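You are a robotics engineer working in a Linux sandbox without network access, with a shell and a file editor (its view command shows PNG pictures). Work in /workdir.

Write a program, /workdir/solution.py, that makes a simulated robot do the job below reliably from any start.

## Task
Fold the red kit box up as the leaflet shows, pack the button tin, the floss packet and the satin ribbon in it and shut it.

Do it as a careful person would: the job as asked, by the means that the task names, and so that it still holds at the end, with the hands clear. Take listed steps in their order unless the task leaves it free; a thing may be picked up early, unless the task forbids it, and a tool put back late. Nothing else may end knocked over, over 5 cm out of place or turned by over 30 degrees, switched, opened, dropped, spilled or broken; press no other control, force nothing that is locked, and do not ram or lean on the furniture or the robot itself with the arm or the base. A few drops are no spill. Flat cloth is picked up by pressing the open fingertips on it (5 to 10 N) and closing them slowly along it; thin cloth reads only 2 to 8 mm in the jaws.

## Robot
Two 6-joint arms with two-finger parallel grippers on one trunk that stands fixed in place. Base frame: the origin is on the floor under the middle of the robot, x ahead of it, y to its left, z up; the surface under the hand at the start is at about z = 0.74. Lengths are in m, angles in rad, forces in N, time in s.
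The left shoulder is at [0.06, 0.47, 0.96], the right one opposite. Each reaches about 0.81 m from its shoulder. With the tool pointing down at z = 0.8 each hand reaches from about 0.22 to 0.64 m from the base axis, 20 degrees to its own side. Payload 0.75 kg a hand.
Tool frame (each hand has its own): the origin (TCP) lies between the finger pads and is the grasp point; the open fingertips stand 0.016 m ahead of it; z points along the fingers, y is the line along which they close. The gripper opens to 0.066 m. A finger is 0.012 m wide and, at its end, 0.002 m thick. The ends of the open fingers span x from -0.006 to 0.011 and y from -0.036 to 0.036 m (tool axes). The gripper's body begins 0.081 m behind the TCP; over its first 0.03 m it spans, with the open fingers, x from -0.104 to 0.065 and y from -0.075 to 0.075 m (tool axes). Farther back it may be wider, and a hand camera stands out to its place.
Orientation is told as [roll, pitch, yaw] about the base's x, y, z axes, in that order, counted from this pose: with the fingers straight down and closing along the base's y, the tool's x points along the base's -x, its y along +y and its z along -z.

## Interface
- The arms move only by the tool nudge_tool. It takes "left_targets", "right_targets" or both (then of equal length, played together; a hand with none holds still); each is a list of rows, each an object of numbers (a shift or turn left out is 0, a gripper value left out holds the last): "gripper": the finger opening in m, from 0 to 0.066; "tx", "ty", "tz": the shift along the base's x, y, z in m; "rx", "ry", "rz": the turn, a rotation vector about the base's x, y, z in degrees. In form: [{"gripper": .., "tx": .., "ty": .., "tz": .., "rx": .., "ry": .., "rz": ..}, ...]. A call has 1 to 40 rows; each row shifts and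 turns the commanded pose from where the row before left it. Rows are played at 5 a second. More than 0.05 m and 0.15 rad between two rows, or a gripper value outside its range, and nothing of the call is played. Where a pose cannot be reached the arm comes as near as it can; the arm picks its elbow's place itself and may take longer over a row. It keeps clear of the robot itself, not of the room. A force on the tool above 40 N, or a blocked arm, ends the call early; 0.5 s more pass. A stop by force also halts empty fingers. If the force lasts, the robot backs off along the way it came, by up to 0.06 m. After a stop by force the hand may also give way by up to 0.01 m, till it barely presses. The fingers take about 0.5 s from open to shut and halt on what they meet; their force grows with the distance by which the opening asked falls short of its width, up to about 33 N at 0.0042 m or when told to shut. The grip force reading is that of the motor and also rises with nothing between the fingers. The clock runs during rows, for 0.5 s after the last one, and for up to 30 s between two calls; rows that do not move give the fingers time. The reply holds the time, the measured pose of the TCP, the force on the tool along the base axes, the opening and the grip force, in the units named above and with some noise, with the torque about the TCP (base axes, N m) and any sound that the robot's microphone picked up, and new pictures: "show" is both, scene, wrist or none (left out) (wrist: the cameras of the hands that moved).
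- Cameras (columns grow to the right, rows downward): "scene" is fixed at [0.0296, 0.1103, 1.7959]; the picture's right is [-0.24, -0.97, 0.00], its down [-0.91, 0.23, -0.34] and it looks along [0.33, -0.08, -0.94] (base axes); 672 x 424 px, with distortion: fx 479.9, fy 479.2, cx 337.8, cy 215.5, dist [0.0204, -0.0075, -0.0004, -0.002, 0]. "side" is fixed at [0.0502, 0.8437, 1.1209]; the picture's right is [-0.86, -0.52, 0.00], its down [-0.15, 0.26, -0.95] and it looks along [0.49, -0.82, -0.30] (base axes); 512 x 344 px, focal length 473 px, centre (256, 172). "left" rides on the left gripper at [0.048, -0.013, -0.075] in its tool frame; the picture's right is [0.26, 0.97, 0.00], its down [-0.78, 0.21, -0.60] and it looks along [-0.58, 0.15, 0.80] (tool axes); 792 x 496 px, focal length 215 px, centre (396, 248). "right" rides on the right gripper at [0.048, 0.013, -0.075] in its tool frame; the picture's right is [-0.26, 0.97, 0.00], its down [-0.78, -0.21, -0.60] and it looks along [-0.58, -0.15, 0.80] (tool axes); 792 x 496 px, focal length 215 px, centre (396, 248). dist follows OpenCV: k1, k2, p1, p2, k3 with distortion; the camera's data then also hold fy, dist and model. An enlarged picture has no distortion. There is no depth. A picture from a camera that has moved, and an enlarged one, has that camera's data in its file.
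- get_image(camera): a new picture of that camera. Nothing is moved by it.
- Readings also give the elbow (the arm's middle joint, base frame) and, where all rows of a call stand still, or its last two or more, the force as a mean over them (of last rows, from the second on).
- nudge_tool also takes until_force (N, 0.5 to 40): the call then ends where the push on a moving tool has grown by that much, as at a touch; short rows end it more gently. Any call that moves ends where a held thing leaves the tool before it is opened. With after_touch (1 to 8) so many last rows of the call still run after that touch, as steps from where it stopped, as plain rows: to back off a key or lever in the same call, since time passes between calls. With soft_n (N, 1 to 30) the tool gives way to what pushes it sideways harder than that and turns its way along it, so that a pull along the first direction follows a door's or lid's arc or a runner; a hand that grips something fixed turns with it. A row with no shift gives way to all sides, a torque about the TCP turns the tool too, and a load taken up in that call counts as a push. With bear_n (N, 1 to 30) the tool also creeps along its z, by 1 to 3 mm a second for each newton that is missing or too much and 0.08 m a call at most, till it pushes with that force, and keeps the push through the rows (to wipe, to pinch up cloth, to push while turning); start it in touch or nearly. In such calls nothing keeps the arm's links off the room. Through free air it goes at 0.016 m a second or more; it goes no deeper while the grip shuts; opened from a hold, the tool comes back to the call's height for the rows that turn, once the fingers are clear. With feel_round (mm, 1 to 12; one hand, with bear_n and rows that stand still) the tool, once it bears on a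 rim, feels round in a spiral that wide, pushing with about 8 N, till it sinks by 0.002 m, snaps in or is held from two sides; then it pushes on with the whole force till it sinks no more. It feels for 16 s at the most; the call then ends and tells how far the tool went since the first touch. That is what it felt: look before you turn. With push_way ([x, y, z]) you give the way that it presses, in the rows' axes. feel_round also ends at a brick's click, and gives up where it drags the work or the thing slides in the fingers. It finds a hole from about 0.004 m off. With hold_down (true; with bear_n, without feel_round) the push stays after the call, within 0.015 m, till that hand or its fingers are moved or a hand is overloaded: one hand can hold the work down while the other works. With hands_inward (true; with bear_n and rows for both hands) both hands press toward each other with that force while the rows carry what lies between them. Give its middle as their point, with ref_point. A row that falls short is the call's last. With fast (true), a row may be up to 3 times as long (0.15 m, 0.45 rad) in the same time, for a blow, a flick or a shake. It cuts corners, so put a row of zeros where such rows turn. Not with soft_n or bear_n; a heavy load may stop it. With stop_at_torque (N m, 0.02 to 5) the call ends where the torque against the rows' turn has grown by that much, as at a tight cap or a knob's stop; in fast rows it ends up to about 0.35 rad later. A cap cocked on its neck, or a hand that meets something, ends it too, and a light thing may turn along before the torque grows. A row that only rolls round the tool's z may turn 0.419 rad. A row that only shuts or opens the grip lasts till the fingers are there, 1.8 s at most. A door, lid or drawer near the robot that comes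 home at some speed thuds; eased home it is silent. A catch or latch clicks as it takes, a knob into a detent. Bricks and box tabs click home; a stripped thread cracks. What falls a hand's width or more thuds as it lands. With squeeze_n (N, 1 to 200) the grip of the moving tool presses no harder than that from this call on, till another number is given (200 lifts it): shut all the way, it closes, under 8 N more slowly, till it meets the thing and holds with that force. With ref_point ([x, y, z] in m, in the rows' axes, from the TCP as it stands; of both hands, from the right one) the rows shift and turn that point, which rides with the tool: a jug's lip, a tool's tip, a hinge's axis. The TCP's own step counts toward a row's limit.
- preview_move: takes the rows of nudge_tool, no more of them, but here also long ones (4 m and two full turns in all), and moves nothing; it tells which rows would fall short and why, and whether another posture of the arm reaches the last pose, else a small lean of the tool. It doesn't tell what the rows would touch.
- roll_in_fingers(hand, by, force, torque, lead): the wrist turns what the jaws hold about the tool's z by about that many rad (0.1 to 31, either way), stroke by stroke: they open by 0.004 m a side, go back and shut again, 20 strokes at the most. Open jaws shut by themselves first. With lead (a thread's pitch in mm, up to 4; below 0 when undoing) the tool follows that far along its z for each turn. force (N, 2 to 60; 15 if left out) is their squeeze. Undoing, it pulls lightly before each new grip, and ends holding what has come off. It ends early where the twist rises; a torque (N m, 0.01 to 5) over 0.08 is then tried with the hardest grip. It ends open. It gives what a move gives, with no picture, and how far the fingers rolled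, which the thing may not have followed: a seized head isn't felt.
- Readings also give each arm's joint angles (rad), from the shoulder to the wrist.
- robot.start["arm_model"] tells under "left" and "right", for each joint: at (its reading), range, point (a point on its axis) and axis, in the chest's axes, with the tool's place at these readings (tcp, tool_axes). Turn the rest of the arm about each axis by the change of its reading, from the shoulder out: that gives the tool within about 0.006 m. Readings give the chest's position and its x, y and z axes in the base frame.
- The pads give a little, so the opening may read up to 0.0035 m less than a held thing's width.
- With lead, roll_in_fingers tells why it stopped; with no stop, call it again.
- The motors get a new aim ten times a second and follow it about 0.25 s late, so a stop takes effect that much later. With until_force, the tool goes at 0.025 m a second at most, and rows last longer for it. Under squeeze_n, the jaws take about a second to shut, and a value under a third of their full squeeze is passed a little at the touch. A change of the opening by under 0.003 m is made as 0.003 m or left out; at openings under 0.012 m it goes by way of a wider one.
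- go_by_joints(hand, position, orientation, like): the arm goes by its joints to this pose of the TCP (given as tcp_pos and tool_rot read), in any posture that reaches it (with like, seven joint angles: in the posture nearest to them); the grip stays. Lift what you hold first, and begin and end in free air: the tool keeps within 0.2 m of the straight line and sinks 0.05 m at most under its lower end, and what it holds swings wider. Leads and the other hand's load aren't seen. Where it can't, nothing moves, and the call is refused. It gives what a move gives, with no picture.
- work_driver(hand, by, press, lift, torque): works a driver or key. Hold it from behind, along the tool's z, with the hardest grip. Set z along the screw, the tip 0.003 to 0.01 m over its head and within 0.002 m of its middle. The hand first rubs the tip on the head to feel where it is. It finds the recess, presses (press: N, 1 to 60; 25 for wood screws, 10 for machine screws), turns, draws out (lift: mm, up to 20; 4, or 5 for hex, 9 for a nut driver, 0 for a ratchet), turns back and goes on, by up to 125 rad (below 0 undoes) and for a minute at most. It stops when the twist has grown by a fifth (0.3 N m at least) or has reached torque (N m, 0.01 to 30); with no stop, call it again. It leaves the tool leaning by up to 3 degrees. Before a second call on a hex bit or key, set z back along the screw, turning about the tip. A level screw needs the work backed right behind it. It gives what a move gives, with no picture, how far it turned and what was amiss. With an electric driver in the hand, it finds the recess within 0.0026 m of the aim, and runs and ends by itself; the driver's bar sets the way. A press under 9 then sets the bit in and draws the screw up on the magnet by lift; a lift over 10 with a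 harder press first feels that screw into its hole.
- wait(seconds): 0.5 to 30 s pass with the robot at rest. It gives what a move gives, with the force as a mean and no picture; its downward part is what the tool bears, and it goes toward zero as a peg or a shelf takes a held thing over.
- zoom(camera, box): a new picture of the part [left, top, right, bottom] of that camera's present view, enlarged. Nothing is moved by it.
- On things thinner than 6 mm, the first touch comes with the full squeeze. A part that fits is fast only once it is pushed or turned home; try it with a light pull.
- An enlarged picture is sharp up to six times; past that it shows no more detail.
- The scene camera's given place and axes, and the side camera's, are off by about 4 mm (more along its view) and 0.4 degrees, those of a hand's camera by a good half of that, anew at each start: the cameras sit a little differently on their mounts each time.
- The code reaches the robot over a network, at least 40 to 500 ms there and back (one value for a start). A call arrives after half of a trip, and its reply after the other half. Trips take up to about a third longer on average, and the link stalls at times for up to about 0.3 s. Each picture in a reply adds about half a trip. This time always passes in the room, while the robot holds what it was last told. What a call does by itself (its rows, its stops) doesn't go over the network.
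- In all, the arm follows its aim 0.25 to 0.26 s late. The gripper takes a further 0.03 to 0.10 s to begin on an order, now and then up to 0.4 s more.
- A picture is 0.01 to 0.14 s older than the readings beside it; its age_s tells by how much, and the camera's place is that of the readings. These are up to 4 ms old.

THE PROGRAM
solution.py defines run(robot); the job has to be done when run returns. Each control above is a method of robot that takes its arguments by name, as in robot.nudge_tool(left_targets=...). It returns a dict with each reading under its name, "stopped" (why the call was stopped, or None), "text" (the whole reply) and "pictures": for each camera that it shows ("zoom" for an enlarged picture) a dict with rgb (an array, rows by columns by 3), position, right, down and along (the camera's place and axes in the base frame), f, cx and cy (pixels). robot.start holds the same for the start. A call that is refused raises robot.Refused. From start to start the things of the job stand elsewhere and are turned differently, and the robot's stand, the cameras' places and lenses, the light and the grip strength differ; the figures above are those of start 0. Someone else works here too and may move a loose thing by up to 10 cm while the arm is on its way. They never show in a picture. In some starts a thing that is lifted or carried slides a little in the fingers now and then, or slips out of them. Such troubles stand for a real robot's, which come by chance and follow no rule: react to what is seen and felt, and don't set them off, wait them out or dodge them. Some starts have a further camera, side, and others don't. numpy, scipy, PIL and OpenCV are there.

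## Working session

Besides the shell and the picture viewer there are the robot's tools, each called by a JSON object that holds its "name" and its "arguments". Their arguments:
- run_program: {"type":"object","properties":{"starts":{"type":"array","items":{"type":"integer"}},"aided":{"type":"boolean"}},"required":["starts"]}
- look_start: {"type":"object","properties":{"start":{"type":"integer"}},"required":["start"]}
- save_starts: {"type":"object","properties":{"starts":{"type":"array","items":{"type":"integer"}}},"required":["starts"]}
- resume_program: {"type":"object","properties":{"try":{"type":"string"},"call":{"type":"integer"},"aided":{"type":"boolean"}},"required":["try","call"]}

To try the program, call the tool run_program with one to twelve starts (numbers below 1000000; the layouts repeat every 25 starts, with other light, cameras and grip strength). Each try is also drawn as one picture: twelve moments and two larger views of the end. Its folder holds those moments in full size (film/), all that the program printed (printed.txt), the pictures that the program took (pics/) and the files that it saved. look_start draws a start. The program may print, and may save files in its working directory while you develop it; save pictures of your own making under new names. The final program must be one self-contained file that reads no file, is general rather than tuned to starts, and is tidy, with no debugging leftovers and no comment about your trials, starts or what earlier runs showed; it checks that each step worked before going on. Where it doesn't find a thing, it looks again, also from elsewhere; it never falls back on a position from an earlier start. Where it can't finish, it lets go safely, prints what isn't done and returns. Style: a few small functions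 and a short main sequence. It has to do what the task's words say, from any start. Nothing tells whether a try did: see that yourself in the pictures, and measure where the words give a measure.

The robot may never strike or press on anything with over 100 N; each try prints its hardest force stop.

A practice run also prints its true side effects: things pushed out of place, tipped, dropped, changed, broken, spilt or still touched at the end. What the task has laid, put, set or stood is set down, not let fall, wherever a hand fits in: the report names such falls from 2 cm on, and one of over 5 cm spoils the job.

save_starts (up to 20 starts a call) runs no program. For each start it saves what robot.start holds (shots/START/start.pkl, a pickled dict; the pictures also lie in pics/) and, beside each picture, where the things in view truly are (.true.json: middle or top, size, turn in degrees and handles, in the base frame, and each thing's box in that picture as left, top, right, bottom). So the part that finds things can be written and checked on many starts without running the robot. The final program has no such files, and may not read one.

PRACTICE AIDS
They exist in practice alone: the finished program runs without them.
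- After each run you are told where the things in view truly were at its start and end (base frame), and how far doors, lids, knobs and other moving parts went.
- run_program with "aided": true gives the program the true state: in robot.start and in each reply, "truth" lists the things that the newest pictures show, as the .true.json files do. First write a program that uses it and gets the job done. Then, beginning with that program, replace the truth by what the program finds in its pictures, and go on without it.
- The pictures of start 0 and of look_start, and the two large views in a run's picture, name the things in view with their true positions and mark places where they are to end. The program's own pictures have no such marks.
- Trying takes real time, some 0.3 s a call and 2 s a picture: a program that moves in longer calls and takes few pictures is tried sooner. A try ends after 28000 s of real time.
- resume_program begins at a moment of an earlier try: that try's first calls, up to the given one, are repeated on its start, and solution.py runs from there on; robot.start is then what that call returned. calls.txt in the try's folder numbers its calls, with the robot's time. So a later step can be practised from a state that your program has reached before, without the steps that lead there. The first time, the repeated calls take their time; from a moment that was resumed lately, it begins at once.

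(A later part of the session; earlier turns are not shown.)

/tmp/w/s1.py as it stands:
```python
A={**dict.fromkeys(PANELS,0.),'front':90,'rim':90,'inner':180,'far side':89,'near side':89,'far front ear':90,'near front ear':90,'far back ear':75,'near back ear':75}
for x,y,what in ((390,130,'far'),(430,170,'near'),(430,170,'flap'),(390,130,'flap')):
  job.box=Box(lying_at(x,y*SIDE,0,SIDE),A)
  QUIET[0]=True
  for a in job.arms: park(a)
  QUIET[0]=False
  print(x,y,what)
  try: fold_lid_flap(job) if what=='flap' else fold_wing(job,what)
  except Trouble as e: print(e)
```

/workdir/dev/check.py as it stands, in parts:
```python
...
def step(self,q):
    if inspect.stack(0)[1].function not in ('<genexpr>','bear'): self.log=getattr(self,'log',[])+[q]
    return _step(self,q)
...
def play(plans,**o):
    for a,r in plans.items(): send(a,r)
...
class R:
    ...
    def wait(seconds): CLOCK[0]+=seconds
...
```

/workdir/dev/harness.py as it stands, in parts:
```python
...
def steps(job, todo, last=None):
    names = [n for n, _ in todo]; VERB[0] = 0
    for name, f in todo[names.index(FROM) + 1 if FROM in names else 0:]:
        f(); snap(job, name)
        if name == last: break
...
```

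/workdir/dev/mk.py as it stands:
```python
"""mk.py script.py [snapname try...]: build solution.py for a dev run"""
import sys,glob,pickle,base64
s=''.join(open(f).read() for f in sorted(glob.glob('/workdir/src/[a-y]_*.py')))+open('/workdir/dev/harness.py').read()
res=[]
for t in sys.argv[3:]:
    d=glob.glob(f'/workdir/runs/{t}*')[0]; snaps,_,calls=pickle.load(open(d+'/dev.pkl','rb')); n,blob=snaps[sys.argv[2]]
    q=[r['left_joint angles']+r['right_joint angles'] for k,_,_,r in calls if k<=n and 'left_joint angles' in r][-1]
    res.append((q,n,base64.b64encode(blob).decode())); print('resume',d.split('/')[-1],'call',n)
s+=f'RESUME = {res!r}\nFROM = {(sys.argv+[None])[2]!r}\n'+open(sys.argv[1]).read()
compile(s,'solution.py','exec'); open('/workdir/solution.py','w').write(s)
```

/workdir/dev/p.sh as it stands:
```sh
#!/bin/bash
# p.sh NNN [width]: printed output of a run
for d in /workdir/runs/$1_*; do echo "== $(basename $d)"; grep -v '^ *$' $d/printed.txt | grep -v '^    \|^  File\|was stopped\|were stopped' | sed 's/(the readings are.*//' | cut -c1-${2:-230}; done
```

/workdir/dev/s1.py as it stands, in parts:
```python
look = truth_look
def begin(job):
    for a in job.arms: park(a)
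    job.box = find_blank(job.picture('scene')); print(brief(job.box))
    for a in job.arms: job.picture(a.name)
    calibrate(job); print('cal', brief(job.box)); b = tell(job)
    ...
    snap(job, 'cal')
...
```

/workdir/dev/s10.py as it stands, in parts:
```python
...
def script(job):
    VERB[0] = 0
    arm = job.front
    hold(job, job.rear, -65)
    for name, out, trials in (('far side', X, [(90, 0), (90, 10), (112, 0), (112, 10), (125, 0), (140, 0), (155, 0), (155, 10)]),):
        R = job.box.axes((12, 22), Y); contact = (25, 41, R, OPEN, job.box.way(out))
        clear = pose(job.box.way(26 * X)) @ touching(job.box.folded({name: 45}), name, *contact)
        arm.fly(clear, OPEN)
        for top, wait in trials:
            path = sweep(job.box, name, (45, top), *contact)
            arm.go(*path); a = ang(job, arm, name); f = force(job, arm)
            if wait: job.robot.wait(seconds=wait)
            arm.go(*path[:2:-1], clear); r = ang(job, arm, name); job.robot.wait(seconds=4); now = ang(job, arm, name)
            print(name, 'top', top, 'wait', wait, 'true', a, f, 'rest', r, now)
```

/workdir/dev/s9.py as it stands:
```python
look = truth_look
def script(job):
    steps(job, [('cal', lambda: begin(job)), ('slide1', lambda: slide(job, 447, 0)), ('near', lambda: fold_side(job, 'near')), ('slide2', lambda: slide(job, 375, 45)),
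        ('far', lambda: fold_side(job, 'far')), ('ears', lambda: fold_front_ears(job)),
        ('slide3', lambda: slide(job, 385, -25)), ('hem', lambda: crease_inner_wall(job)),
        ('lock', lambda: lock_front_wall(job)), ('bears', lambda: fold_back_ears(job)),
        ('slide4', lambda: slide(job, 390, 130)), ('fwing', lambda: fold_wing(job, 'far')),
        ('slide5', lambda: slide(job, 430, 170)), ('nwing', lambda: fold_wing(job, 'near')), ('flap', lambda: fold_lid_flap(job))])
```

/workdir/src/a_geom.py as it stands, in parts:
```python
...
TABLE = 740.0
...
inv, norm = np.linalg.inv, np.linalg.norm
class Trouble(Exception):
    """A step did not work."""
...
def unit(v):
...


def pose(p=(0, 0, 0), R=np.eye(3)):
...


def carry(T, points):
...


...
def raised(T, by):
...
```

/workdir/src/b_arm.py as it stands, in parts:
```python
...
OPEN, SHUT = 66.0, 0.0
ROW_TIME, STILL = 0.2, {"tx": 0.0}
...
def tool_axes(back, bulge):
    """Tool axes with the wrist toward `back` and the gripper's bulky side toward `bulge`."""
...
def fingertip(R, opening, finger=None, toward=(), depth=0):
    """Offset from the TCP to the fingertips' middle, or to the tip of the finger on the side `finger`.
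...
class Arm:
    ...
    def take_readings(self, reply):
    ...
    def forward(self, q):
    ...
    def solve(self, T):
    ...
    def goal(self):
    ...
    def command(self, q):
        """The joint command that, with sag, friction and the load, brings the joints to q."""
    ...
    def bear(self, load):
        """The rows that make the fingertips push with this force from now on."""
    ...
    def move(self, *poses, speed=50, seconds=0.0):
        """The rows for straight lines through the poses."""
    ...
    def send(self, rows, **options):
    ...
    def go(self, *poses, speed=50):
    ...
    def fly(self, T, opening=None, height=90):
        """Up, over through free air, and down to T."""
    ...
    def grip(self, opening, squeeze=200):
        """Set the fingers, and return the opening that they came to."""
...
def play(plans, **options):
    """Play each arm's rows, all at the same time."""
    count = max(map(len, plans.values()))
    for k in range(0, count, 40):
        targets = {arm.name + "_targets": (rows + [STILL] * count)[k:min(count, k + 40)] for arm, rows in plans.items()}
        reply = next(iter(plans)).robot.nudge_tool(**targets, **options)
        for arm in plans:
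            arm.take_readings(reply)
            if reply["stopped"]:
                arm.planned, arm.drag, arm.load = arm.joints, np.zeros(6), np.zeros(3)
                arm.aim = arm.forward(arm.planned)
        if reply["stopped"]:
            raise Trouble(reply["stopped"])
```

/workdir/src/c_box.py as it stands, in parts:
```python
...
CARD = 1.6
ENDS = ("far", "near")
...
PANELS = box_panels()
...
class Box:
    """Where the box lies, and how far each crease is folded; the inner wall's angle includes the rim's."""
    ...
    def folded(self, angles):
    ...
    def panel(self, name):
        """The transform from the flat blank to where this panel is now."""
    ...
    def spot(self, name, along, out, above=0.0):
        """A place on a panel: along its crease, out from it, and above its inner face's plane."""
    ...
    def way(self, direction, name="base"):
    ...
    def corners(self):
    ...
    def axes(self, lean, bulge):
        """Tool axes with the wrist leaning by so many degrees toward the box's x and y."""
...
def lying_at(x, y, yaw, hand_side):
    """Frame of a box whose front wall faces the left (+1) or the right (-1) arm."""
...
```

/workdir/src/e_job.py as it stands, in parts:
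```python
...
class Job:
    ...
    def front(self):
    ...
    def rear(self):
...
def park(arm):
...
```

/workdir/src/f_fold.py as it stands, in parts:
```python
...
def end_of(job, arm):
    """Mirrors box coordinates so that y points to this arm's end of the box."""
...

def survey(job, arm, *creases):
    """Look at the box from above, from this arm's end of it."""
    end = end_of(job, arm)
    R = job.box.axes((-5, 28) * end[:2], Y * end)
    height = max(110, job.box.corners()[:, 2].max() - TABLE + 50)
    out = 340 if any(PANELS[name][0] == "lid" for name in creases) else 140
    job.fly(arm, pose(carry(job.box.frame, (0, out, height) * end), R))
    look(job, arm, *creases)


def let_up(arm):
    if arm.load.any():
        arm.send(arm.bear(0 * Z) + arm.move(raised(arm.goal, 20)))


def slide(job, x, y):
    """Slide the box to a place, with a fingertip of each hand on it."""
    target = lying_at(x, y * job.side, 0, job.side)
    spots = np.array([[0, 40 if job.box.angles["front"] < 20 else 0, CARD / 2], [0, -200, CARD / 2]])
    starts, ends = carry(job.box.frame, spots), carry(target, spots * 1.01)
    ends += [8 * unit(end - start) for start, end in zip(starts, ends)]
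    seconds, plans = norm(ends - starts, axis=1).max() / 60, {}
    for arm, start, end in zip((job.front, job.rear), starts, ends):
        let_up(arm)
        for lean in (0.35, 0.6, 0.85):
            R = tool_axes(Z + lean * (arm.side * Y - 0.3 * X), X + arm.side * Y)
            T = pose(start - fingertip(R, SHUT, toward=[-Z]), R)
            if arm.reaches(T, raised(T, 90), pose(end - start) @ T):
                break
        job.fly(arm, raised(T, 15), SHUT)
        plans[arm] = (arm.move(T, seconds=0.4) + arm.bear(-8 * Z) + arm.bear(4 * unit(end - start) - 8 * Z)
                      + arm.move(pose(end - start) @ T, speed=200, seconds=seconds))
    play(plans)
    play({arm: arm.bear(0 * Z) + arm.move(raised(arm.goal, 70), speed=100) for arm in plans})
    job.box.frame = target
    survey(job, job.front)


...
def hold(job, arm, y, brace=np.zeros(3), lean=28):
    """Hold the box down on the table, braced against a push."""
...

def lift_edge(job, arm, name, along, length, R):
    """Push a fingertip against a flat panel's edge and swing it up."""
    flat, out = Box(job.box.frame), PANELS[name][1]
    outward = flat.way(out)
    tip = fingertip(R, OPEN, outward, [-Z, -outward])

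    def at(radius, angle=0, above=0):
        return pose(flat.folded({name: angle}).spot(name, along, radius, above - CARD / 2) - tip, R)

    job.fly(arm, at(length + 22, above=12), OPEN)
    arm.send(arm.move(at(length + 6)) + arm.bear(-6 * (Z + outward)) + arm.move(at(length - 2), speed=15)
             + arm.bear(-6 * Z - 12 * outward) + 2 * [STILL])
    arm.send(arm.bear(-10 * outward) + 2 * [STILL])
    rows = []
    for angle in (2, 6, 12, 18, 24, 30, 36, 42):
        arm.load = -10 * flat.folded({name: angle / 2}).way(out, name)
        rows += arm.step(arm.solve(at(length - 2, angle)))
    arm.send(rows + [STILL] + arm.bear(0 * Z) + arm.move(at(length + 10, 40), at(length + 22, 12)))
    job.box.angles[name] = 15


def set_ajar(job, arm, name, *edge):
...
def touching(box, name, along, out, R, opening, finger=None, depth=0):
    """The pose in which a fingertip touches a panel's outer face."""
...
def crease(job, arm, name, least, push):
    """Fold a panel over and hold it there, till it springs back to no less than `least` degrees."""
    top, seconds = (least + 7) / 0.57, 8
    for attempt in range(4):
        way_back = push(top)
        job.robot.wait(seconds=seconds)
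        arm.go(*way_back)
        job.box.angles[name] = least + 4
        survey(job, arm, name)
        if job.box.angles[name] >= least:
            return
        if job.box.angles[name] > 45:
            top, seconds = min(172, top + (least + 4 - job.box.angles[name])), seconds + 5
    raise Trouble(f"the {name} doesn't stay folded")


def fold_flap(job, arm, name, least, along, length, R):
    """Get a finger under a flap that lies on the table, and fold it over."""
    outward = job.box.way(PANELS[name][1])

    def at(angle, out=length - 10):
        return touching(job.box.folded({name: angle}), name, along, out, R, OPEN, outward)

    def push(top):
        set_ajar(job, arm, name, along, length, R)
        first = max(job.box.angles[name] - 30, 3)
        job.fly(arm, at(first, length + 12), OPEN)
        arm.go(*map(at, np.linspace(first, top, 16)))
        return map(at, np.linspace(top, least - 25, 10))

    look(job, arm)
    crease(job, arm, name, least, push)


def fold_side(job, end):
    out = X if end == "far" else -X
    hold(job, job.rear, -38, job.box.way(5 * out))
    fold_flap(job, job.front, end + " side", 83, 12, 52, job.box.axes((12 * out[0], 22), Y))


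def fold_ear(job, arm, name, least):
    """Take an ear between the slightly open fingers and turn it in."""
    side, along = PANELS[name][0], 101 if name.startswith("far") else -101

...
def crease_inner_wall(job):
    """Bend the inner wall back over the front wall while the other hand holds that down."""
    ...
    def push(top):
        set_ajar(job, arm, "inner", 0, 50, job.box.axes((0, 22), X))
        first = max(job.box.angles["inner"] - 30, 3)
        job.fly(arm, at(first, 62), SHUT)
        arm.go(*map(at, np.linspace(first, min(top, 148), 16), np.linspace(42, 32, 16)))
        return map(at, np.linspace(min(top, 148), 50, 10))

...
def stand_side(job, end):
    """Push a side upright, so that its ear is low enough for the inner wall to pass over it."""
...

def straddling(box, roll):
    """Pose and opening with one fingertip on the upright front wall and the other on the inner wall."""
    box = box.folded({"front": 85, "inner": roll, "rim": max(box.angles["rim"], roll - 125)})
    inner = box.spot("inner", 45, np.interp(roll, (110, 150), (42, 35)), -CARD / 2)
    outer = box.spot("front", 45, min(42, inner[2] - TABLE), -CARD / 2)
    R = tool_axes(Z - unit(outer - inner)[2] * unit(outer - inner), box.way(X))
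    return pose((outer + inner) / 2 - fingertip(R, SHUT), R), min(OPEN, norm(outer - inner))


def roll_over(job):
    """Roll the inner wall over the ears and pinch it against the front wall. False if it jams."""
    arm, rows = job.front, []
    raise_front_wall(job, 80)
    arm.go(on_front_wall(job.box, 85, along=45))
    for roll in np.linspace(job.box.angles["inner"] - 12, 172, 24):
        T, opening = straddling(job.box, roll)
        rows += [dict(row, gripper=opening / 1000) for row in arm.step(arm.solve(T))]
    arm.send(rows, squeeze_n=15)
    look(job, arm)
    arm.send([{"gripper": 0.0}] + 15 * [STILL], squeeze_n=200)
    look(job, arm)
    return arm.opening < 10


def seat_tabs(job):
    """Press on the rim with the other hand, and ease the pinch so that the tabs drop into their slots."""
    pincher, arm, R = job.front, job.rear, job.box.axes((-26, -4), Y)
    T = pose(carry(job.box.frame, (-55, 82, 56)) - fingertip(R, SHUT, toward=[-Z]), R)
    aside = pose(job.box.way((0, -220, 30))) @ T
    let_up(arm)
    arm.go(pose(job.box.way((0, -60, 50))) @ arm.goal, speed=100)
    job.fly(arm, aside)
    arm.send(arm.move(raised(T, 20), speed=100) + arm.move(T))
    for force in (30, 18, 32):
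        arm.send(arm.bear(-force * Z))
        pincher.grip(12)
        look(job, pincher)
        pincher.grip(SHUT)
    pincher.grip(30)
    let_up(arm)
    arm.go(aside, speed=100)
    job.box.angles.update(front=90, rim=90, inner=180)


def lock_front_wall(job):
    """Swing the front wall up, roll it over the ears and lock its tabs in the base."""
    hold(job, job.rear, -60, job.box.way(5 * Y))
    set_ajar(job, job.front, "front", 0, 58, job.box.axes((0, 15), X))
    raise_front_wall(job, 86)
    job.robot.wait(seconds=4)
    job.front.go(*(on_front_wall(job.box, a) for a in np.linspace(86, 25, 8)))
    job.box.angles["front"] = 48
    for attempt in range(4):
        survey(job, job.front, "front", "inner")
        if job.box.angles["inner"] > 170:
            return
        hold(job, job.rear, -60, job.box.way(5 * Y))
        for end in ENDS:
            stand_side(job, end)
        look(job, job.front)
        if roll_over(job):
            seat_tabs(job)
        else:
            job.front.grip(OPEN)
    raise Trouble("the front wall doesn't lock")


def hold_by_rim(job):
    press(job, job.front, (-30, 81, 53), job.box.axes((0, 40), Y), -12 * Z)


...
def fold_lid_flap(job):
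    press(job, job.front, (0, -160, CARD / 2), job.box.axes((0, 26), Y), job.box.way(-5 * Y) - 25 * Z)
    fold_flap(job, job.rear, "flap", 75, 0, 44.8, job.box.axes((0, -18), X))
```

```bash
cd /workdir; python3 - <<'E'
s=open('src/b_arm.py').read()
old=s[s.index("        for arm in plans:\n            arm.take_readings"):]
new='''        stop = reply["stopped"] or next((text for key, text in reply.items() if "out of reach" in key), None)
        for arm in plans:
            arm.take_readings(reply)
            if stop:
                arm.planned, arm.drag, arm.load = arm.joints, np.zeros(6), np.zeros(3)
                arm.aim = arm.forward(arm.command(arm.planned))
        if stop:
            raise Trouble(stop)
'''
open('src/b_arm.py','w').write(s.replace(old,new))
s=open('src/f_fold.py').read()
old=s[s.index("def survey("):s.index("def let_up")]
new='''def stand_by(job, arm, out):
    """Hold a hand over its end of the box, with its camera on the box."""
    end = end_of(job, arm)
    height = max(110, job.box.corners()[:, 2].max() - TABLE + 50)
    let_up(arm)
    job.fly(arm, pose(carry(job.box.frame, (0, out, height) * end), job.box.axes((-5, 28) * end[:2], Y * end)))


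def survey(job, arm, *creases):
    stand_by(job, arm, 340 if any(PANELS[name][0] == "lid" for name in creases) else 140)
    look(job, arm, *creases)


'''
s=s.replace(old,new)
s=s.replace("""    for arm, start, end in zip((job.front, job.rear), starts, ends):
        let_up(arm)""","""    for arm, start, end in sorted(zip((job.front, job.rear), starts, ends), key=lambda hand: -norm(hand[0].load)):
        let_up(arm)""")
s=s.replace("""    job.box.frame = target
    survey""","""    job.box.frame = target
    stand_by(job, job.rear, 340)
    survey""")
s=s.replace('set_ajar(job, arm, "inner", 0, 50, job.box.axes((0, 22), X))','set_ajar(job, arm, "inner", 0, 50, job.box.axes((0, 15), X))')
s=s.replace('fold_flap(job, job.rear, "flap", 75, 0, 44.8, job.box.axes((0, -18), X))','fold_flap(job, job.rear, "flap", 75, 0, 44.8, job.box.axes((0, -16), X))')
old=s[s.index("    look(job, arm)\n    arm.send([{\"gripper\": 0.0}]"):s.index("def seat_tabs")]
new='''    look(job, arm)
    for attempt in range(3):
        start, rocked, end = (on_hem(job.box, *place) for place in ((75, -4), (79, 12), (82, 0)))
        arm.send([{"gripper": 0.024}] + arm.move(start), squeeze_n=200)
        look(job, arm)
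        arm.send([{"gripper": 0.0}] + 2 * [STILL] + arm.move(rocked, seconds=1) + arm.move(end, seconds=1))
        look(job, arm)
        if arm.opening < 10:
            return True
    return False


'''
s=s.replace(old,new)
s=s.replace('''def roll_over(job):''','''def on_hem(box, y, lean):
    R = box.axes((0, lean), X)
    return pose(carry(box.frame, (45, y, 13)) - fingertip(R, SHUT), R)


def roll_over(job):''')
old=s[s.index("    for attempt in range(4):\n        survey(job, job.front, \"front\", \"inner\")"):s.index("def hold_by_rim")]
new='''    survey(job, job.front, "front", "inner")
    for attempt in range(4):
        hold(job, job.rear, -60, job.box.way(5 * Y))
        for end in ENDS:
            stand_side(job, end)
        look(job, job.front)
        if roll_over(job):
            seat_tabs(job)
        else:
            job.front.grip(OPEN)
        survey(job, job.front, "front", "inner")
        if job.box.angles["inner"] > 170:
            return
    raise Trouble("the front wall doesn't lock")


'''
s=s.replace(old,new)
s=s.replace("""        pincher.grip(12)
        look(job, pincher)
""","""        pincher.grip(12)
""")
open('src/f_fold.py','w').write(s)
E
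cat > /tmp/w/s2.py <<'E'
job.box=Box(lying_at(390,-25*SIDE,0,SIDE),{**dict.fromkeys(PANELS,0.),'far side':85,'near side':85,'far front ear':74,'near front ear':74})
QUIET[0]=True
for a in job.arms: park(a)
QUIET[0]=False
crease_inner_wall(job)
E
python3 dev/check.py 1 /tmp/w/s2.py;python3 dev/check.py 1 /tmp/w/s1.py | grep -v let_up | grep 'press<\|go<push\|reach' | tail -4; python3 dev/mk.py dev/s9.py hem 039_start0 039_start6 039_start7
```

```text
fly<fly<press<hold                     L n22 q2<0.92 q4 0.6 q5 0.65..1.16 q6 2.2 | table 41 | fing far front ear 20
press<hold<crease_inner_wall           L n 7 q2<0.95 q4 0.6 q5 0.62..0.64 q6 2.0 | table 26 | body far side 21 fing far front ear 19
fly<fly<lift_edge<set_ajar             F n15 q2<0.56 q4 0.3 q5 0.64..1.16 q6 0.5 | hand 41 |
lift_edge<set_ajar<push<crease         F n18 q2<0.62 q4 0.3 q5 0.63..0.64 q6 0.4 | hand 16 |
lift_edge<set_ajar<push<crease         F n19 q2<0.61 q4 0.3 q5 0.65..0.73 q6 0.5 | hand 6 |
fly<fly<push<crease                    F n14 q2<0.63 q4 1.2 q5 0.64..0.80 q6 0.6 | table 28 hand 39 | fing inner 14
go<push<crease<crease_inner_wall       F n13 q2<0.66 q4 1.2 q5 0.60..0.64 q6 0.6 | table 27 hand 27 | fing inner 1
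go<crease<crease_inner_wall            F n 8 q2<0.66 q4 1.1 q5 0.60..0.63 q6 0.4 | table 48 hand 27 | fing inner 16
fly<fly<stand_by<survey                F n20 q2<0.59 q4 1.1 q5 0.60..0.70 q6 1.8 | table 55 hand 27 | fing inner 10
clock 52
go<push<crease<fold_flap               L n13 q2<0.76 q4 0.4 q5 0.71..0.85 q6 0.6 | hand 18 | fing flap 1
fly<fly<press<fold_lid_flap            F n22 q2<0.86 q4 0.4 q5 0.70..1.23 q6 2.2 | table 58 | fing near back ear 20
press<fold_lid_flap                    F n 7 q2<0.89 q4 0.5 q5 0.68..0.70 q6 2.2 | table 43 | fing far back ear 11
go<push<crease<fold_flap               L n13 q2<0.60 q4 0.4 q5 0.59..0.71 q6 0.5 | hand 18 | fing flap 1
resume 039_start0 call 123
resume 039_start6 call 117
resume 039_start7 call 135
```

```bash
cd /workdir; python3 - <<'E'
s=open('src/f_fold.py').read()
s=s.replace('''def lift_edge(job''','''def spread_for(name):
    """The opening that keeps the idle finger off the card, and the gripper off its neighbours."""
    return OPEN if PANELS[name][1][0] else 40


def lift_edge(job''')
s=s.replace("tip = fingertip(R, OPEN, outward, [-Z, -outward])","tip = fingertip(R, spread_for(name), outward, [-Z, -outward])")
s=s.replace("job.fly(arm, at(length + 22, above=12), OPEN)","job.fly(arm, at(length + 22, above=12), spread_for(name))")
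s=s.replace("name, along, out, R, OPEN, outward)","name, along, out, R, spread_for(name), outward)")
s=s.replace("job.fly(arm, at(first, length + 12), OPEN)","job.fly(arm, at(first, length + 12), spread_for(name))")
open('src/f_fold.py','w').write(s)
E
python3 dev/check.py 1 /tmp/w/s2.py | sed -n 3,5p;python3 dev/check.py 1 /tmp/w/s1.py | grep -v let_up | grep 'go<push\|reach' | tail -2; python3 dev/mk.py dev/s9.py hem 039_start0 039_start6 039_start7
```

```text
fly<fly<lift_edge<set_ajar             F n15 q2<0.55 q4 0.4 q5 0.63..1.16 q6 0.4 | hand 52 |
lift_edge<set_ajar<push<crease         F n18 q2<0.61 q4 0.4 q5 0.61..0.62 q6 0.4 | hand 25 |
lift_edge<set_ajar<push<crease         F n19 q2<0.60 q4 0.4 q5 0.62..0.71 q6 0.5 | hand 26 |
go<push<crease<fold_flap               L n13 q2<0.74 q4 0.4 q5 0.69..0.82 q6 0.5 | hand 38 | fing flap 1
go<push<crease<fold_flap               L n13 q2<0.59 q4 0.4 q5 0.58..0.69 q6 0.5 | hand 38 | fing flap 1
resume 039_start0 call 123
resume 039_start6 call 117
resume 039_start7 call 135
```

{"name": "resume_program", "arguments": {"try": "039_start0", "call": 123, "aided": true}}

```text
start 0: the program ran to its end; ended at 691 s after 145 calls; force stops 0; side effects: kit box lid is still touched; picture: runs/040_start0/film.png
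truly, at the start (base frame, m): red kit box middle [0.405, 0.036, 0.741], turned 175.0 degrees; button tin middle [0.358, 0.318, 0.749], turned 24.0 degrees; red kit box inside top [0.405, 0.035, 0.742], turned 175.0 degrees; floss packet middle [0.544, 0.387, 0.749], turned -134.0 degrees; satin ribbon middle [0.414, -0.467, 0.749], turned -1.0 degrees; red kit box inner wall middle [0.42, 0.202, 0.741], turned to -0.0 degrees (shut 90.0, open 0.0); red kit box wall top middle [0.417, 0.174, 0.741], turned to -0.0 degrees (shut 90.0, open 0.0); red kit box front wall middle [0.415, 0.146, 0.741], turned to -0.0 degrees (shut 90.0, open 0.0); red kit box left front ear middle [0.521, 0.138, 0.741], turned to -0.0 degrees (shut 90.0, open 0.0); red kit box right back ear middle [0.289, -0.064, 0.741], turned to 0.0 degrees (shut 90.0, open 0.0); red kit box back wall middle [0.396, -0.074, 0.741], turned to -0.0 degrees (shut 90.0, open 0.0); red kit box right lid wing middle [0.288, -0.176, 0.741], turned to 0.0 degrees (shut 90.0, open 0.0); red kit box lid middle [0.386, -0.181, 0.741], turned to 0.0 degrees (shut 90.0, open 0.0); red kit box right front ear middle [0.309, 0.156, 0.741], turned to -0.0 degrees (shut 90.0, open 0.0); red kit box right side middle [0.299, 0.045, 0.741], turned to -0.0 degrees (shut 90.0, open 0.0); red kit box left lid wing middle [0.484, -0.193, 0.741], turned to 0.0 degrees (shut 90.0, open 0.0)
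truly, at the end (base frame, m): red kit box middle [0.44, 0.165, 0.741], turned -180.0 degrees; button tin middle [0.358, 0.318, 0.749], turned 24.0 degrees; red kit box inside top [0.44, 0.164, 0.742], turned -180.0 degrees; floss packet middle [0.544, 0.387, 0.749], turned -134.0 degrees; satin ribbon middle [0.414, -0.467, 0.749], turned -1.0 degrees; red kit box back wall middle [0.44, 0.054, 0.741], turned to -0.1 degrees (shut 90.0, open 0.0); red kit box lid middle [0.44, -0.053, 0.741], turned to 0.1 degrees (shut 90.0, open 0.0); red kit box left back ear middle [0.494, 0.075, 0.767], turned to 74.7 degrees (shut 90.0, open 0.0); red kit box right back ear middle [0.386, 0.075, 0.767], turned to 74.7 degrees (shut 90.0, open 0.0); red kit box lid flap middle [0.44, -0.136, 0.763], turned to 82.8 degrees (shut 90.0, open 0.0); red kit box left lid wing middle [0.516, -0.056, 0.761], turned to 94.7 degrees (shut 90.0, open 0.0); red kit box right lid wing middle [0.364, -0.056, 0.762], turned to 92.9 degrees (shut 90.0, open 0.0); red kit box left side middle [0.521, 0.165, 0.767], turned to 89.6 degrees (shut 90.0, open 0.0); red kit box right side middle [0.359, 0.165, 0.767], turned to 89.9 degrees (shut 90.0, open 0.0); red kit box inner wall middle [0.44, 0.245, 0.767], turned to 84.7 degrees (shut 90.0, open 0.0); red kit box front wall middle [0.44, 0.25, 0.767], turned to 89.5 degrees (shut 90.0, open 0.0)
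truly, parts that move: red kit box inner wall turns from 90 (shut) to 0 (open) degrees: -0 at the start, -0 to 97.5 on the way, 84.7 at the end; red kit box wall top turns from 90 (shut) to 0 (open) degrees: -0 at the start, -0 to 107 on the way, 94.5 at the end; red kit box front wall turns from 90 (shut) to 0 (open) degrees: -0 at the start, -0 to 90.5 on the way, 89.5 at the end; red kit box left front ear turns from 90 (shut) to 0 (open) degrees: -0 at the start, -7.3 to 132.3 on the way, 89.6 at the end; red kit box right back ear turns from 90 (shut) to 0 (open) degrees: 0 at the start, -26.1 to 138.1 on the way, 74.7 at the end; red kit box back wall turns from 90 (shut) to 0 (open) degrees: -0 at the start, -0.2 to -0 on the way, -0.1 at the end; red kit box right lid wing turns from 90 (shut) to 0 (open) degrees: 0 at the start, 0 to 156.3 on the way, 92.9 at the end; red kit box lid turns from 90 (shut) to 0 (open) degrees: 0 at the start, 0 to 0.2 on the way, 0.1 at the end
```

```bash
cd /workdir; dev/p.sh 040 150 | sed 's/TRUE //; s/front=90 rim=9. inner=1[78]. fs=.. ffe=90//' | cut -c1-140; python3 dev/post.py 040_start0 150 175
```

```text
== 040_start0
== resumed #123 t=322
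  #132 (388.6,-24.2,-1.1) front=19 rim=60 inner=73 fs=77 ffe=77 ns=79 nfe=78 nbe=-11 
  #139 (389.2,-23.9,-1.1) front=45 rim=56 inner=68 fs=76 ffe=78 ns=78 nfe=78 nbe=-11 
  #148 (389.3,-22.2,-1.0) front=42 rim=56 inner=68 fs=84 ffe=80 ns=88 nfe=85 nbe=-11 
  #154 (389.3,-21.6,-1.1) front=90 rim=101 inner=161 fs=90 ffe=90 ns=90 nfe=90 nbe=-11 
  #157 (389.3,-21.2,-1.1) front=90 rim=100 inner=155 fs=90 ffe=90 ns=90 nfe=90 nbe=-11 
  #160 (390.2,-21.9,-1.4) front=90 rim=83 inner=180 fs=90 ffe=90 ns=90 nfe=90 nbe=-11 
  #166 !! None click, click
  #179 (388.3,-23.9,-1.2)  ns=90 nfe=90 nbe=-11 
== lock #179 t=449
  #182 (388.3,-23.9,-1.2)  ns=90 nfe=90 nbe=-11 
  #191 (388.3,-23.9,-1.2)  fbe=75 ns=90 nfe=90 nbe=-11 
  #198 (387.7,-23.9,-1.2)  fbe=75 ns=90 nfe=90 nbe=75 
== bears #198 t=519
  #207 (395.7,122.8,-0.1)  fbe=75 ns=90 nfe=90 nbe=75 
== slide4 #207 t=542
  #211 (395.7,121.9,0.1)  fbe=75 ns=90 nfe=90 nbe=75 
  #217 (396.7,121.1,-0.4)  fbe=75 fw=10 ns=90 nfe=90 nbe=75 
  #224 (397.6,121.1,-0.7)  fbe=75 fw=95 ns=90 nfe=90 nbe=75 
== fwing #224 t=583
  #233 (433.5,170.3,0.1)  fbe=75 fw=95 ns=90 nfe=90 nbe=75 
== slide5 #233 t=605
  #237 (434.4,169.3,0.1)  fbe=75 fw=95 ns=90 nfe=90 nbe=75 
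  #243 (434.4,169.3,0.1)  fbe=75 fw=95 ns=90 nfe=90 nbe=75 nw=14 
  #250 (434.4,169.1,0.1)  fbe=75 fw=95 ns=90 nfe=90 nbe=75 nw=93 
== nwing #250 t=646
  #255 (435.4,168.1,0.1)  fbe=75 fw=95 ns=90 nfe=90 nbe=75 nw=93 
  #261 (435.4,168.1,0.1) front=90 rim=94 inner=179 flap=14 fs=90 ffe=90 fbe=75 fw=95 ns=90 nfe=90 nbe=75 nw=93 
  #268 (435.4,167.5,0.4) front=90 rim=94 inner=179 flap=83 fs=90 ffe=90 fbe=75 fw=95 ns=90 nfe=90 nbe=75 nw=93 
== flap #268 t=690
150 l 11 tips [ 1.7 93.  41.2] [ 1.7 38.3 79.4] F [-5.4  5.5  0.8] w=66.0 
151 l 7 tips [46.  90.2 40.5] [46.2 35.4 78.7] F [-7.8  7.   2.8] w=66.0 
152 l 25 tips [47.4 85.9 27.9] [47.5 71.1 27.2] F [-7.6  7.7  5. ] w=14.0 
155 l 5 tips [47.4 86.4 16.8] [47.6 61.4 15. ] F [-8.2 10.9  3.8] w=24.2 
158 l 17 tips [48.3 84.1 14.4] [48.4 78.1 14.4] F [-6.3  9.3 -0.1] w=5.2 
161 r 7 tips [  0.7 -61.9  21.1] F [ 5.6  5.7 -5.2] w=0.0 
162 r 6 tips [   1.  -120.8   72.4] F [ 6.   5.2 -3.4] w=0.0 
163 r 34 tips [ -55.3 -136.2   88.6] F [ 2.3  4.1 -3.1] w=0.0 
164 r 18 tips [-55.3  84.3  60.2] F [2.1 2.4 3. ] w=0.0 
165 r 3 tips [-56.9  81.   51.6] F [ 2.2  2.  29. ] w=0.0 
166 l 2 tips [45.2 87.3 15. ] [45.3 74.3 15. ] F [0.2 1.6 1.1] w=12.2 
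167 l 2 tips [44.7 84.  14.7] [44.7 78.  14.7] F [-9.1  9.5  1.4] w=5.2 
168 r 3 tips [-56.8  80.1  50.3] F [ 3.6  8.7 16.7] w=0.0 
169 l 2 tips [45.7 86.4 13.6] [45.8 73.4 13.6] F [ 4.  -3.3  0.7] w=12.2 
170 l 2 tips [45.6 83.  13. ] [45.6 77.  13. ] F [ 3.2 -2.6  1.6] w=5.2 
171 r 3 tips [-56.4  80.4  51.7] F [ 1.   0.  29.5] w=0.0 
172 l 2 tips [44.3 86.7 11.6] [44.4 73.7 11.6] F [ 4.9 -4.3 -0.7] w=12.2 
173 l 2 tips [44.6 84.  12.2] [44.6 78.  12.2] F [-7.4  7.5  0. ] w=5.2 
174 l 2 tips [44.6 96.5 11.1] [44.9 65.3 11. ] F [ 5.  -3.8 -1. ] w=30.4 
175 r 8 tips [-57.3  82.6  74.7] F [ 0.1 -1.7 -4.2] w=0.0 
```

View /workdir/runs/040_start0/film.png

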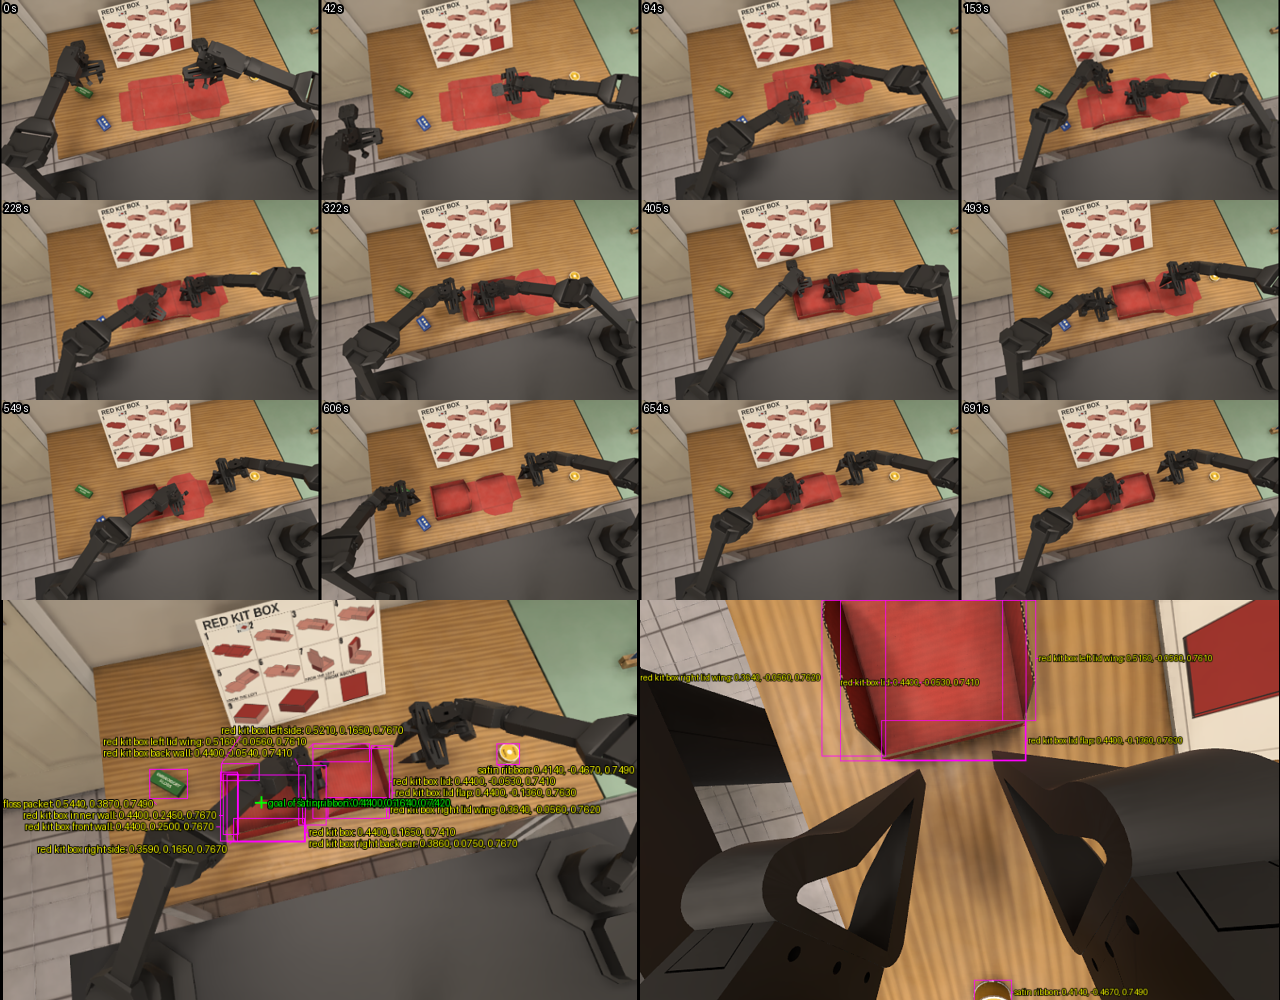

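```bash
cd /workdir
cat > src/h_shut.py <<'E'


# ---------------------------------------------------------------- shutting

def under_lid(box, back, out):
    """The pose in which the shut fingers, nearly level, bear the lid."""
    return touching(box.folded({"back": back, "lid": 0}), "lid", 0, out, box.axes((0, -78), X), SHUT, depth=15)


def lift_lid(job):
    """Lift the lid by a wing, and put the other hand's fingers under it."""
    arm, flat = job.front, job.box.folded({"back": 0, "lid": 0})
    R = flat.axes((0, 18), Y)
    grasp = pose(flat.spot("near wing", -215, 20) - fingertip(R, SHUT), R)
    let_up(arm)
    job.fly(job.rear, pose(flat.way(-50 * Y)) @ under_lid(flat, 22, 145), SHUT)
    job.fly(arm, grasp, 40)
    arm.grip(SHUT, 10)
    arm.go(*(flat.folded({"back": a}).panel("lid") @ inv(flat.panel("lid")) @ grasp for a in (8, 17, 26)))
    look(job, arm)
    job.rear.go(under_lid(flat, 22, 145))
    arm.grip(30)
    job.box.angles["back"] = 22
    arm.go(pose(-50 * arm.goal[:3, 2]) @ arm.goal)
    look(job, arm)


def raise_back_wall(job):
    job.rear.go(*(under_lid(job.box, a, np.interp(a, (40, 90), (145, 50))) for a in np.linspace(25, 90, 14)))
    job.box.angles.update(back=90, lid=0)


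def across_hinge(box, lid):
    """Pose and opening with one fingertip on the upright back wall and the other on the lid."""
    box = box.folded({"back": 90, "lid": lid})
    return spanning(box, box.spot("lid", 0, 50, -CARD / 2), box.spot("back", 0, 38, -CARD / 2))


def lower_lid(job, *angles):
    follow(job.rear, [across_hinge(job.box, a) for a in angles])
    job.box.angles["lid"] = angles[-1]


def tuck_flap(job):
    arm, R = job.front, job.box.axes((0, 55), Y)

    def at(y, z):
        return pose(carry(job.box.frame, (0, y, z)) - fingertip(R, SHUT), R)

    arm.send(arm.bear(0 * Z) + arm.move(pose(job.box.way((0, 20, 15))) @ arm.goal, at(120, 87)))
    lower_lid(job, *range(58, 70, 2))
    look(job, arm)
    arm.go(at(64, 87))
    look(job, arm)
    play({arm: arm.move(at(68, 68), seconds=1.2),
          job.rear: sum((job.rear.step(job.rear.solve(across_hinge(job.box, a)[0])) for a in np.linspace(70, 79, 8)), [])})
    look(job, arm)
    arm.go(at(120, 90))
    look(job, arm)
    lower_lid(job, *range(80, 93, 2))
    look(job, arm)


def shut(job):
    lift_lid(job)
    hold_by_rim(job)
    raise_back_wall(job)
    look(job, job.front)
    lower_lid(job, *range(14, 58, 2))
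    look(job, job.front)
    tuck_flap(job)
E
python3 - <<'E'
s=open('/workdir/src/f_fold.py').read()
old=s[s.index("def straddling("):s.index("def on_hem")]
new='''def spanning(box, one, other):
    """Pose and opening that put the two fingertips on two spots."""
    R = tool_axes(Z - unit(other - one)[2] * unit(other - one), box.way(X))
    return pose((one + other) / 2 - fingertip(R, SHUT), R), min(OPEN, norm(other - one))


def follow(arm, stations, **options):
    """Go through poses and openings, one in each row."""
    rows = arm.move(stations[0][0], speed=100)
    rows = [dict(row, gripper=stations[0][1] / 1000) for row in rows]
    for T, opening in stations:
        rows += [dict(row, gripper=opening / 1000) for row in arm.step(arm.solve(T))]
    arm.send(rows, **options)


def straddling(box, roll):
    """One fingertip on the upright front wall and the other on the inner wall."""
    box = box.folded({"front": 85, "inner": roll, "rim": max(box.angles["rim"], roll - 125)})
    inner = box.spot("inner", 45, np.interp(roll, (110, 150), (42, 35)), -CARD / 2)
    return spanning(box, inner, box.spot("front", 45, min(42, inner[2] - TABLE), -CARD / 2))


'''
s=s.replace(old,new)
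old=s[s.index("    for roll in np.linspace(job.box.angles[\"inner\"] - 12"):s.index("    look(job, arm)\n    for attempt in range(3):\n        start, rocked")]
s=s.replace(old,'''    follow(arm, [straddling(job.box, a) for a in np.linspace(job.box.angles["inner"] - 12, 172, 24)], squeeze_n=15)
''').replace("    arm, rows = job.front, []\n","    arm = job.front\n")
open('/workdir/src/f_fold.py','w').write(s)
E
cat > /tmp/w/s2.py <<'E'
A={**dict.fromkeys(PANELS,0.),'front':90,'rim':90,'inner':180,'far side':89,'near side':89,'far front ear':90,'near front ear':90,'far back ear':75,'near back ear':75,'far wing':94,'near wing':94,'flap':83}
job.box=Box(lying_at(420,90*SIDE,0,SIDE),A)
QUIET[0]=True
for a in job.arms: park(a)
QUIET[0]=False
shut(job)
E
python3 dev/check.py 1 /tmp/w/s2.py 2>&1 | tail -30
```

```text
fly<fly<lift_lid<shut                  L n18 q2<0.77 q4 1.6 q5 1.16..1.35 q6 1.2 | table 15 |
Traceback (most recent call last):
  File "/workdir/dev/check.py", line 66, in <module>
    exec(open(sys.argv[2]).read()); print('clock',round(CLOCK[0]))
    ~~~~^^^^^^^^^^^^^^^^^^^^^^^^^^
  File "<string>", line 6, in <module>
  File "/workdir/src/h_shut.py", line 65, in shut
    lift_lid(job)
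    ~~~~~~~~^^^^^
  File "/workdir/src/h_shut.py", line 17, in lift_lid
    job.fly(arm, grasp, 40)
    ~~~~~~~^^^^^^^^^^^^^^^^
  File "/workdir/src/e_job.py", line 27, in fly
    arm.fly(T, opening, max(30, self.box.corners()[:, 2].max() - TABLE) + 45)
    ~~~~~~~^^^^^^^^^^^^^^^^^^^^^^^^^^^^^^^^^^^^^^^^^^^^^^^^^^^^^^^^^^^^^^^^^^
  File "/workdir/src/b_arm.py", line 163, in fly
    down = self.line(above, T)
  File "/workdir/src/b_arm.py", line 109, in line
    path += [self.solve(blend(A, B, (k + 1) / steps)) for k in range(steps)]
             ~~~~~~~~~~^^^^^^^^^^^^^^^^^^^^^^^^^^^^^^
  File "/workdir/src/b_arm.py", line 84, in solve
    raise Trouble(f"the {self.name} hand can't reach {T[:3, 3].round()}")
Trouble: the left hand can't reach [ 344. -118.  781.]
```

```bash
cd /workdir; sed -i 's/R = flat.axes((0, 18), Y)/R = flat.axes((0, 24), Y)/; s/"near wing", -215, 20/"near wing", -205, 22/' src/h_shut.py; for p in "420,110" "400,110" "430,125"; do sed -i "s/lying_at([0-9]*,[0-9]*/lying_at($p/" /tmp/w/s2.py; echo $p; python3 dev/check.py 1 /tmp/w/s2.py 2>&1 | grep -v '^  '; done
```

```text
420,110
fly<fly<lift_lid<shut                  L n18 q2<0.78 q4 1.6 q5 1.16..1.33 q6 1.2 | table 15 |
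fly<fly<lift_lid<shut                  F n23 q2<0.96 q4 0.3 q5 0.80..1.16 q6 2.5 |  | body near side 16 fing near wing 18
go<lift_lid<shut                       F n10 q2<0.92 q4 1.4 q5 0.48..0.74 q6 2.4 | table 49 | body near side 1 fing near wing 1
go<lift_lid<shut                       L n 8 q2<0.79 q4 1.7 q5 1.27..1.32 q6 1.2 | table 15 | fing flap 18
go<lift_lid<shut                       F n 8 q2<0.71 q4 1.4 q5 0.49..0.53 q6 1.3 | table 52 | body near side 2 fing near wing 14
fly<fly<press<hold_by_rim              F n14 q2<0.57 q4 1.3 q5 0.53..0.84 q6 1.6 |  | fing rim 17
press<hold_by_rim<shut                 F n 7 q2<0.44 q4 1.2 q5 0.70..0.71 q6 1.0 | table 59 | fing front 2
go<raise_back_wall<shut                L n25 q2<0.84 q4 2.0 q5 0.99..1.27 q6 1.1 | table 20 | body flap 1 fing flap 1
follow<lower_lid<shut                  L n26 q2<0.94 q4 2.0 q5 0.63..1.02 q6 1.0 | table 14 | body lid 1 fing lid 0
tuck_flap<shut                         F n12 q2<0.49 q4 1.3 q5 0.70..0.99 q6 1.0 | table 50 | fing front 7
follow<lower_lid<tuck_flap<shut        L n 9 q2<0.87 q4 1.0 q5 0.64..0.72 q6 0.4 |  | fing lid 1
go<tuck_flap<shut                      F n 8 q2<0.52 q4 1.4 q5 0.91..0.98 q6 0.8 | table 50 | fing flap 1
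tuck_flap<shut                         F n 8 q2<0.57 q4 1.4 q5 0.91..0.91 q6 0.8 | table 31 | fing flap 2
go<tuck_flap<shut                      F n 8 q2<0.56 q4 1.4 q5 0.92..0.99 q6 0.7 | table 33 | fing flap 0
follow<lower_lid<tuck_flap<shut        L n10 q2<1.10 q4 0.4 q5 0.92..1.22 q6 0.9 |  | fing lid 1
clock 64
400,110
fly<fly<lift_lid<shut                  L n19 q2<0.75 q4 1.6 q5 1.16..1.33 q6 1.2 | table 15 |
fly<fly<lift_lid<shut                  F n23 q2<0.92 q4 0.3 q5 0.76..1.16 q6 2.5 |  | body near side 16 fing near wing 18
go<lift_lid<shut                       F n11 q2<0.89 q4 1.4 q5 0.45..0.70 q6 2.4 | table 49 | body near side 1 fing near wing 1
go<lift_lid<shut                       L n 8 q2<0.76 q4 1.8 q5 1.28..1.32 q6 1.2 | table 15 | fing flap 18
go<lift_lid<shut                       F n 8 q2<0.68 q4 1.4 q5 0.46..0.50 q6 1.3 | table 52 | body near side 2 fing near wing 14
fly<fly<press<hold_by_rim              F n14 q2<0.54 q4 1.4 q5 0.50..0.81 q6 1.5 |  | fing rim 17
press<hold_by_rim<shut                 F n 7 q2<0.41 q4 1.2 q5 0.67..0.68 q6 1.0 | table 59 | fing front 2
go<raise_back_wall<shut                L n25 q2<0.81 q4 2.0 q5 0.99..1.27 q6 1.2 | table 20 | body flap 1 fing flap 1
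follow<lower_lid<shut                  L n26 q2<0.91 q4 2.1 q5 0.59..1.02 q6 1.0 | table 14 | body lid 1 fing lid 0
tuck_flap<shut                         F n12 q2<0.45 q4 1.3 q5 0.68..0.97 q6 1.0 | table 50 | fing front 7
follow<lower_lid<tuck_flap<shut        L n 9 q2<0.82 q4 1.0 q5 0.59..0.67 q6 0.4 |  | fing lid 1
go<tuck_flap<shut                      F n 8 q2<0.48 q4 1.4 q5 0.90..0.96 q6 0.7 | table 50 | fing flap 1
tuck_flap<shut                         F n 8 q2<0.53 q4 1.5 q5 0.89..0.89 q6 0.7 | table 31 | fing flap 2
go<tuck_flap<shut                      F n 8 q2<0.52 q4 1.5 q5 0.90..0.97 q6 0.7 | table 33 | fing flap 0
follow<lower_lid<tuck_flap<shut        L n10 q2<1.02 q4 0.4 q5 0.86..1.14 q6 0.9 |  | fing lid 1
clock 64
430,125
fly<fly<lift_lid<shut                  L n18 q2<0.79 q4 1.6 q5 1.16..1.31 q6 1.1 | table 15 |
fly<fly<lift_lid<shut                  F n23 q2<0.93 q4 0.3 q5 0.78..1.16 q6 2.4 |  | body near side 16 fing near wing 18
go<lift_lid<shut                       F n10 q2<0.90 q4 1.4 q5 0.50..0.72 q6 2.3 | table 49 | body near side 1 fing near wing 1
go<lift_lid<shut                       L n 8 q2<0.81 q4 1.7 q5 1.25..1.30 q6 1.1 | table 15 | fing flap 18
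go<lift_lid<shut                       F n 8 q2<0.69 q4 1.4 q5 0.52..0.55 q6 1.3 | table 52 | body near side 2 fing near wing 14
fly<fly<press<hold_by_rim              F n14 q2<0.55 q4 1.3 q5 0.56..0.87 q6 1.5 |  | fing rim 17
press<hold_by_rim<shut                 F n 7 q2<0.45 q4 1.1 q5 0.73..0.74 q6 1.0 | table 59 | fing front 2
go<raise_back_wall<shut                L n25 q2<0.88 q4 1.9 q5 0.96..1.25 q6 1.1 | table 20 | body flap 1 fing flap 1
follow<lower_lid<shut                  L n26 q2<0.98 q4 2.0 q5 0.64..0.99 q6 0.9 | table 14 | body lid 1 fing lid 0
tuck_flap<shut                         F n12 q2<0.51 q4 1.3 q5 0.73..1.02 q6 1.0 | table 50 | fing front 7
follow<lower_lid<tuck_flap<shut        L n 9 q2<0.93 q4 0.9 q5 0.67..0.77 q6 0.5 |  | fing lid 1
go<tuck_flap<shut                      F n 8 q2<0.53 q4 1.4 q5 0.94..1.01 q6 0.8 | table 50 | fing flap 1
tuck_flap<shut                         F n 8 q2<0.58 q4 1.4 q5 0.94..0.94 q6 0.8 | table 31 | fing flap 2
go<tuck_flap<shut                      F n 8 q2<0.57 q4 1.4 q5 0.94..1.02 q6 0.8 | table 33 | fing flap 0
Traceback (most recent call last):
Trouble: the right hand can't reach [432.  61. 801.]
```

```bash
cd /workdir; sed -i 's/R = flat.axes((0, 24), Y)/R = flat.axes((0, 24), -Y)/' src/h_shut.py; sed -i "s/lying_at([0-9]*,[0-9]*/lying_at(405,100/" /tmp/w/s2.py; python3 dev/check.py -1 /tmp/w/s2.py 2>&1 | grep -v '^  ' | head -7
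python3 - <<'E'
s=open('/workdir/dev/s9.py').read()
s=s.replace("('flap', lambda: fold_lid_flap(job))])","('flap', lambda: fold_lid_flap(job)),\n        ('slide6', lambda: slide(job, 402, 100)), ('shut', lambda: shut(job))])")
open('/workdir/dev/s9.py','w').write(s)
E
cat > dev/s12.py <<'E'
look = truth_look
def script(job):
    def letgo():
        job.robot.wait(seconds=8); job.rear.go(raised(job.rear.goal, 60)); stand_by(job, job.rear, 240); survey(job, job.front); job.robot.wait(seconds=10); look(job, job.front)
    steps(job, [('flap', None), ('slide6', lambda: slide(job, 402, 100)), ('lifted', lambda: (lift_lid(job), hold_by_rim(job))),
       ('raised', lambda: (raise_back_wall(job), look(job, job.front))), ('lowered', lambda: (lower_lid(job, *range(14, 58, 2)), look(job, job.front))),
       ('tucked', lambda: tuck_flap(job)), ('letgo', letgo)])
E
python3 dev/mk.py dev/s12.py flap 040_start0
```

```text
fly<fly<lift_lid<shut                  L n18 q2<0.76 q4 1.6 q5 1.16..1.34 q6 1.2 | table 15 |
fly<fly<lift_lid<shut                  F n23 q2<0.98 q4 0.3 q5 0.81..1.16 q6 0.7 |  | fing near wing 18
go<lift_lid<shut                       F n11 q2<0.94 q4 1.4 q5 0.45..0.75 q6 1.8 |  | fing near wing 0
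go<lift_lid<shut                       L n 8 q2<0.77 q4 1.7 q5 1.29..1.33 q6 1.2 | table 15 | fing flap 18
go<lift_lid<shut                       F n 8 q2<0.70 q4 1.4 q5 0.46..0.50 q6 1.8 |  | fing near wing 14
fly<fly<press<hold_by_rim              F n38 q2<0.56 q4 1.3 q5 0.50..0.81 q6 1.8 |  | fing rim 17
press<hold_by_rim<shut                 F n 7 q2<0.42 q4 1.2 q5 0.67..0.68 q6 1.0 | table 59 | fing front 2
resume 040_start0 call 268
```

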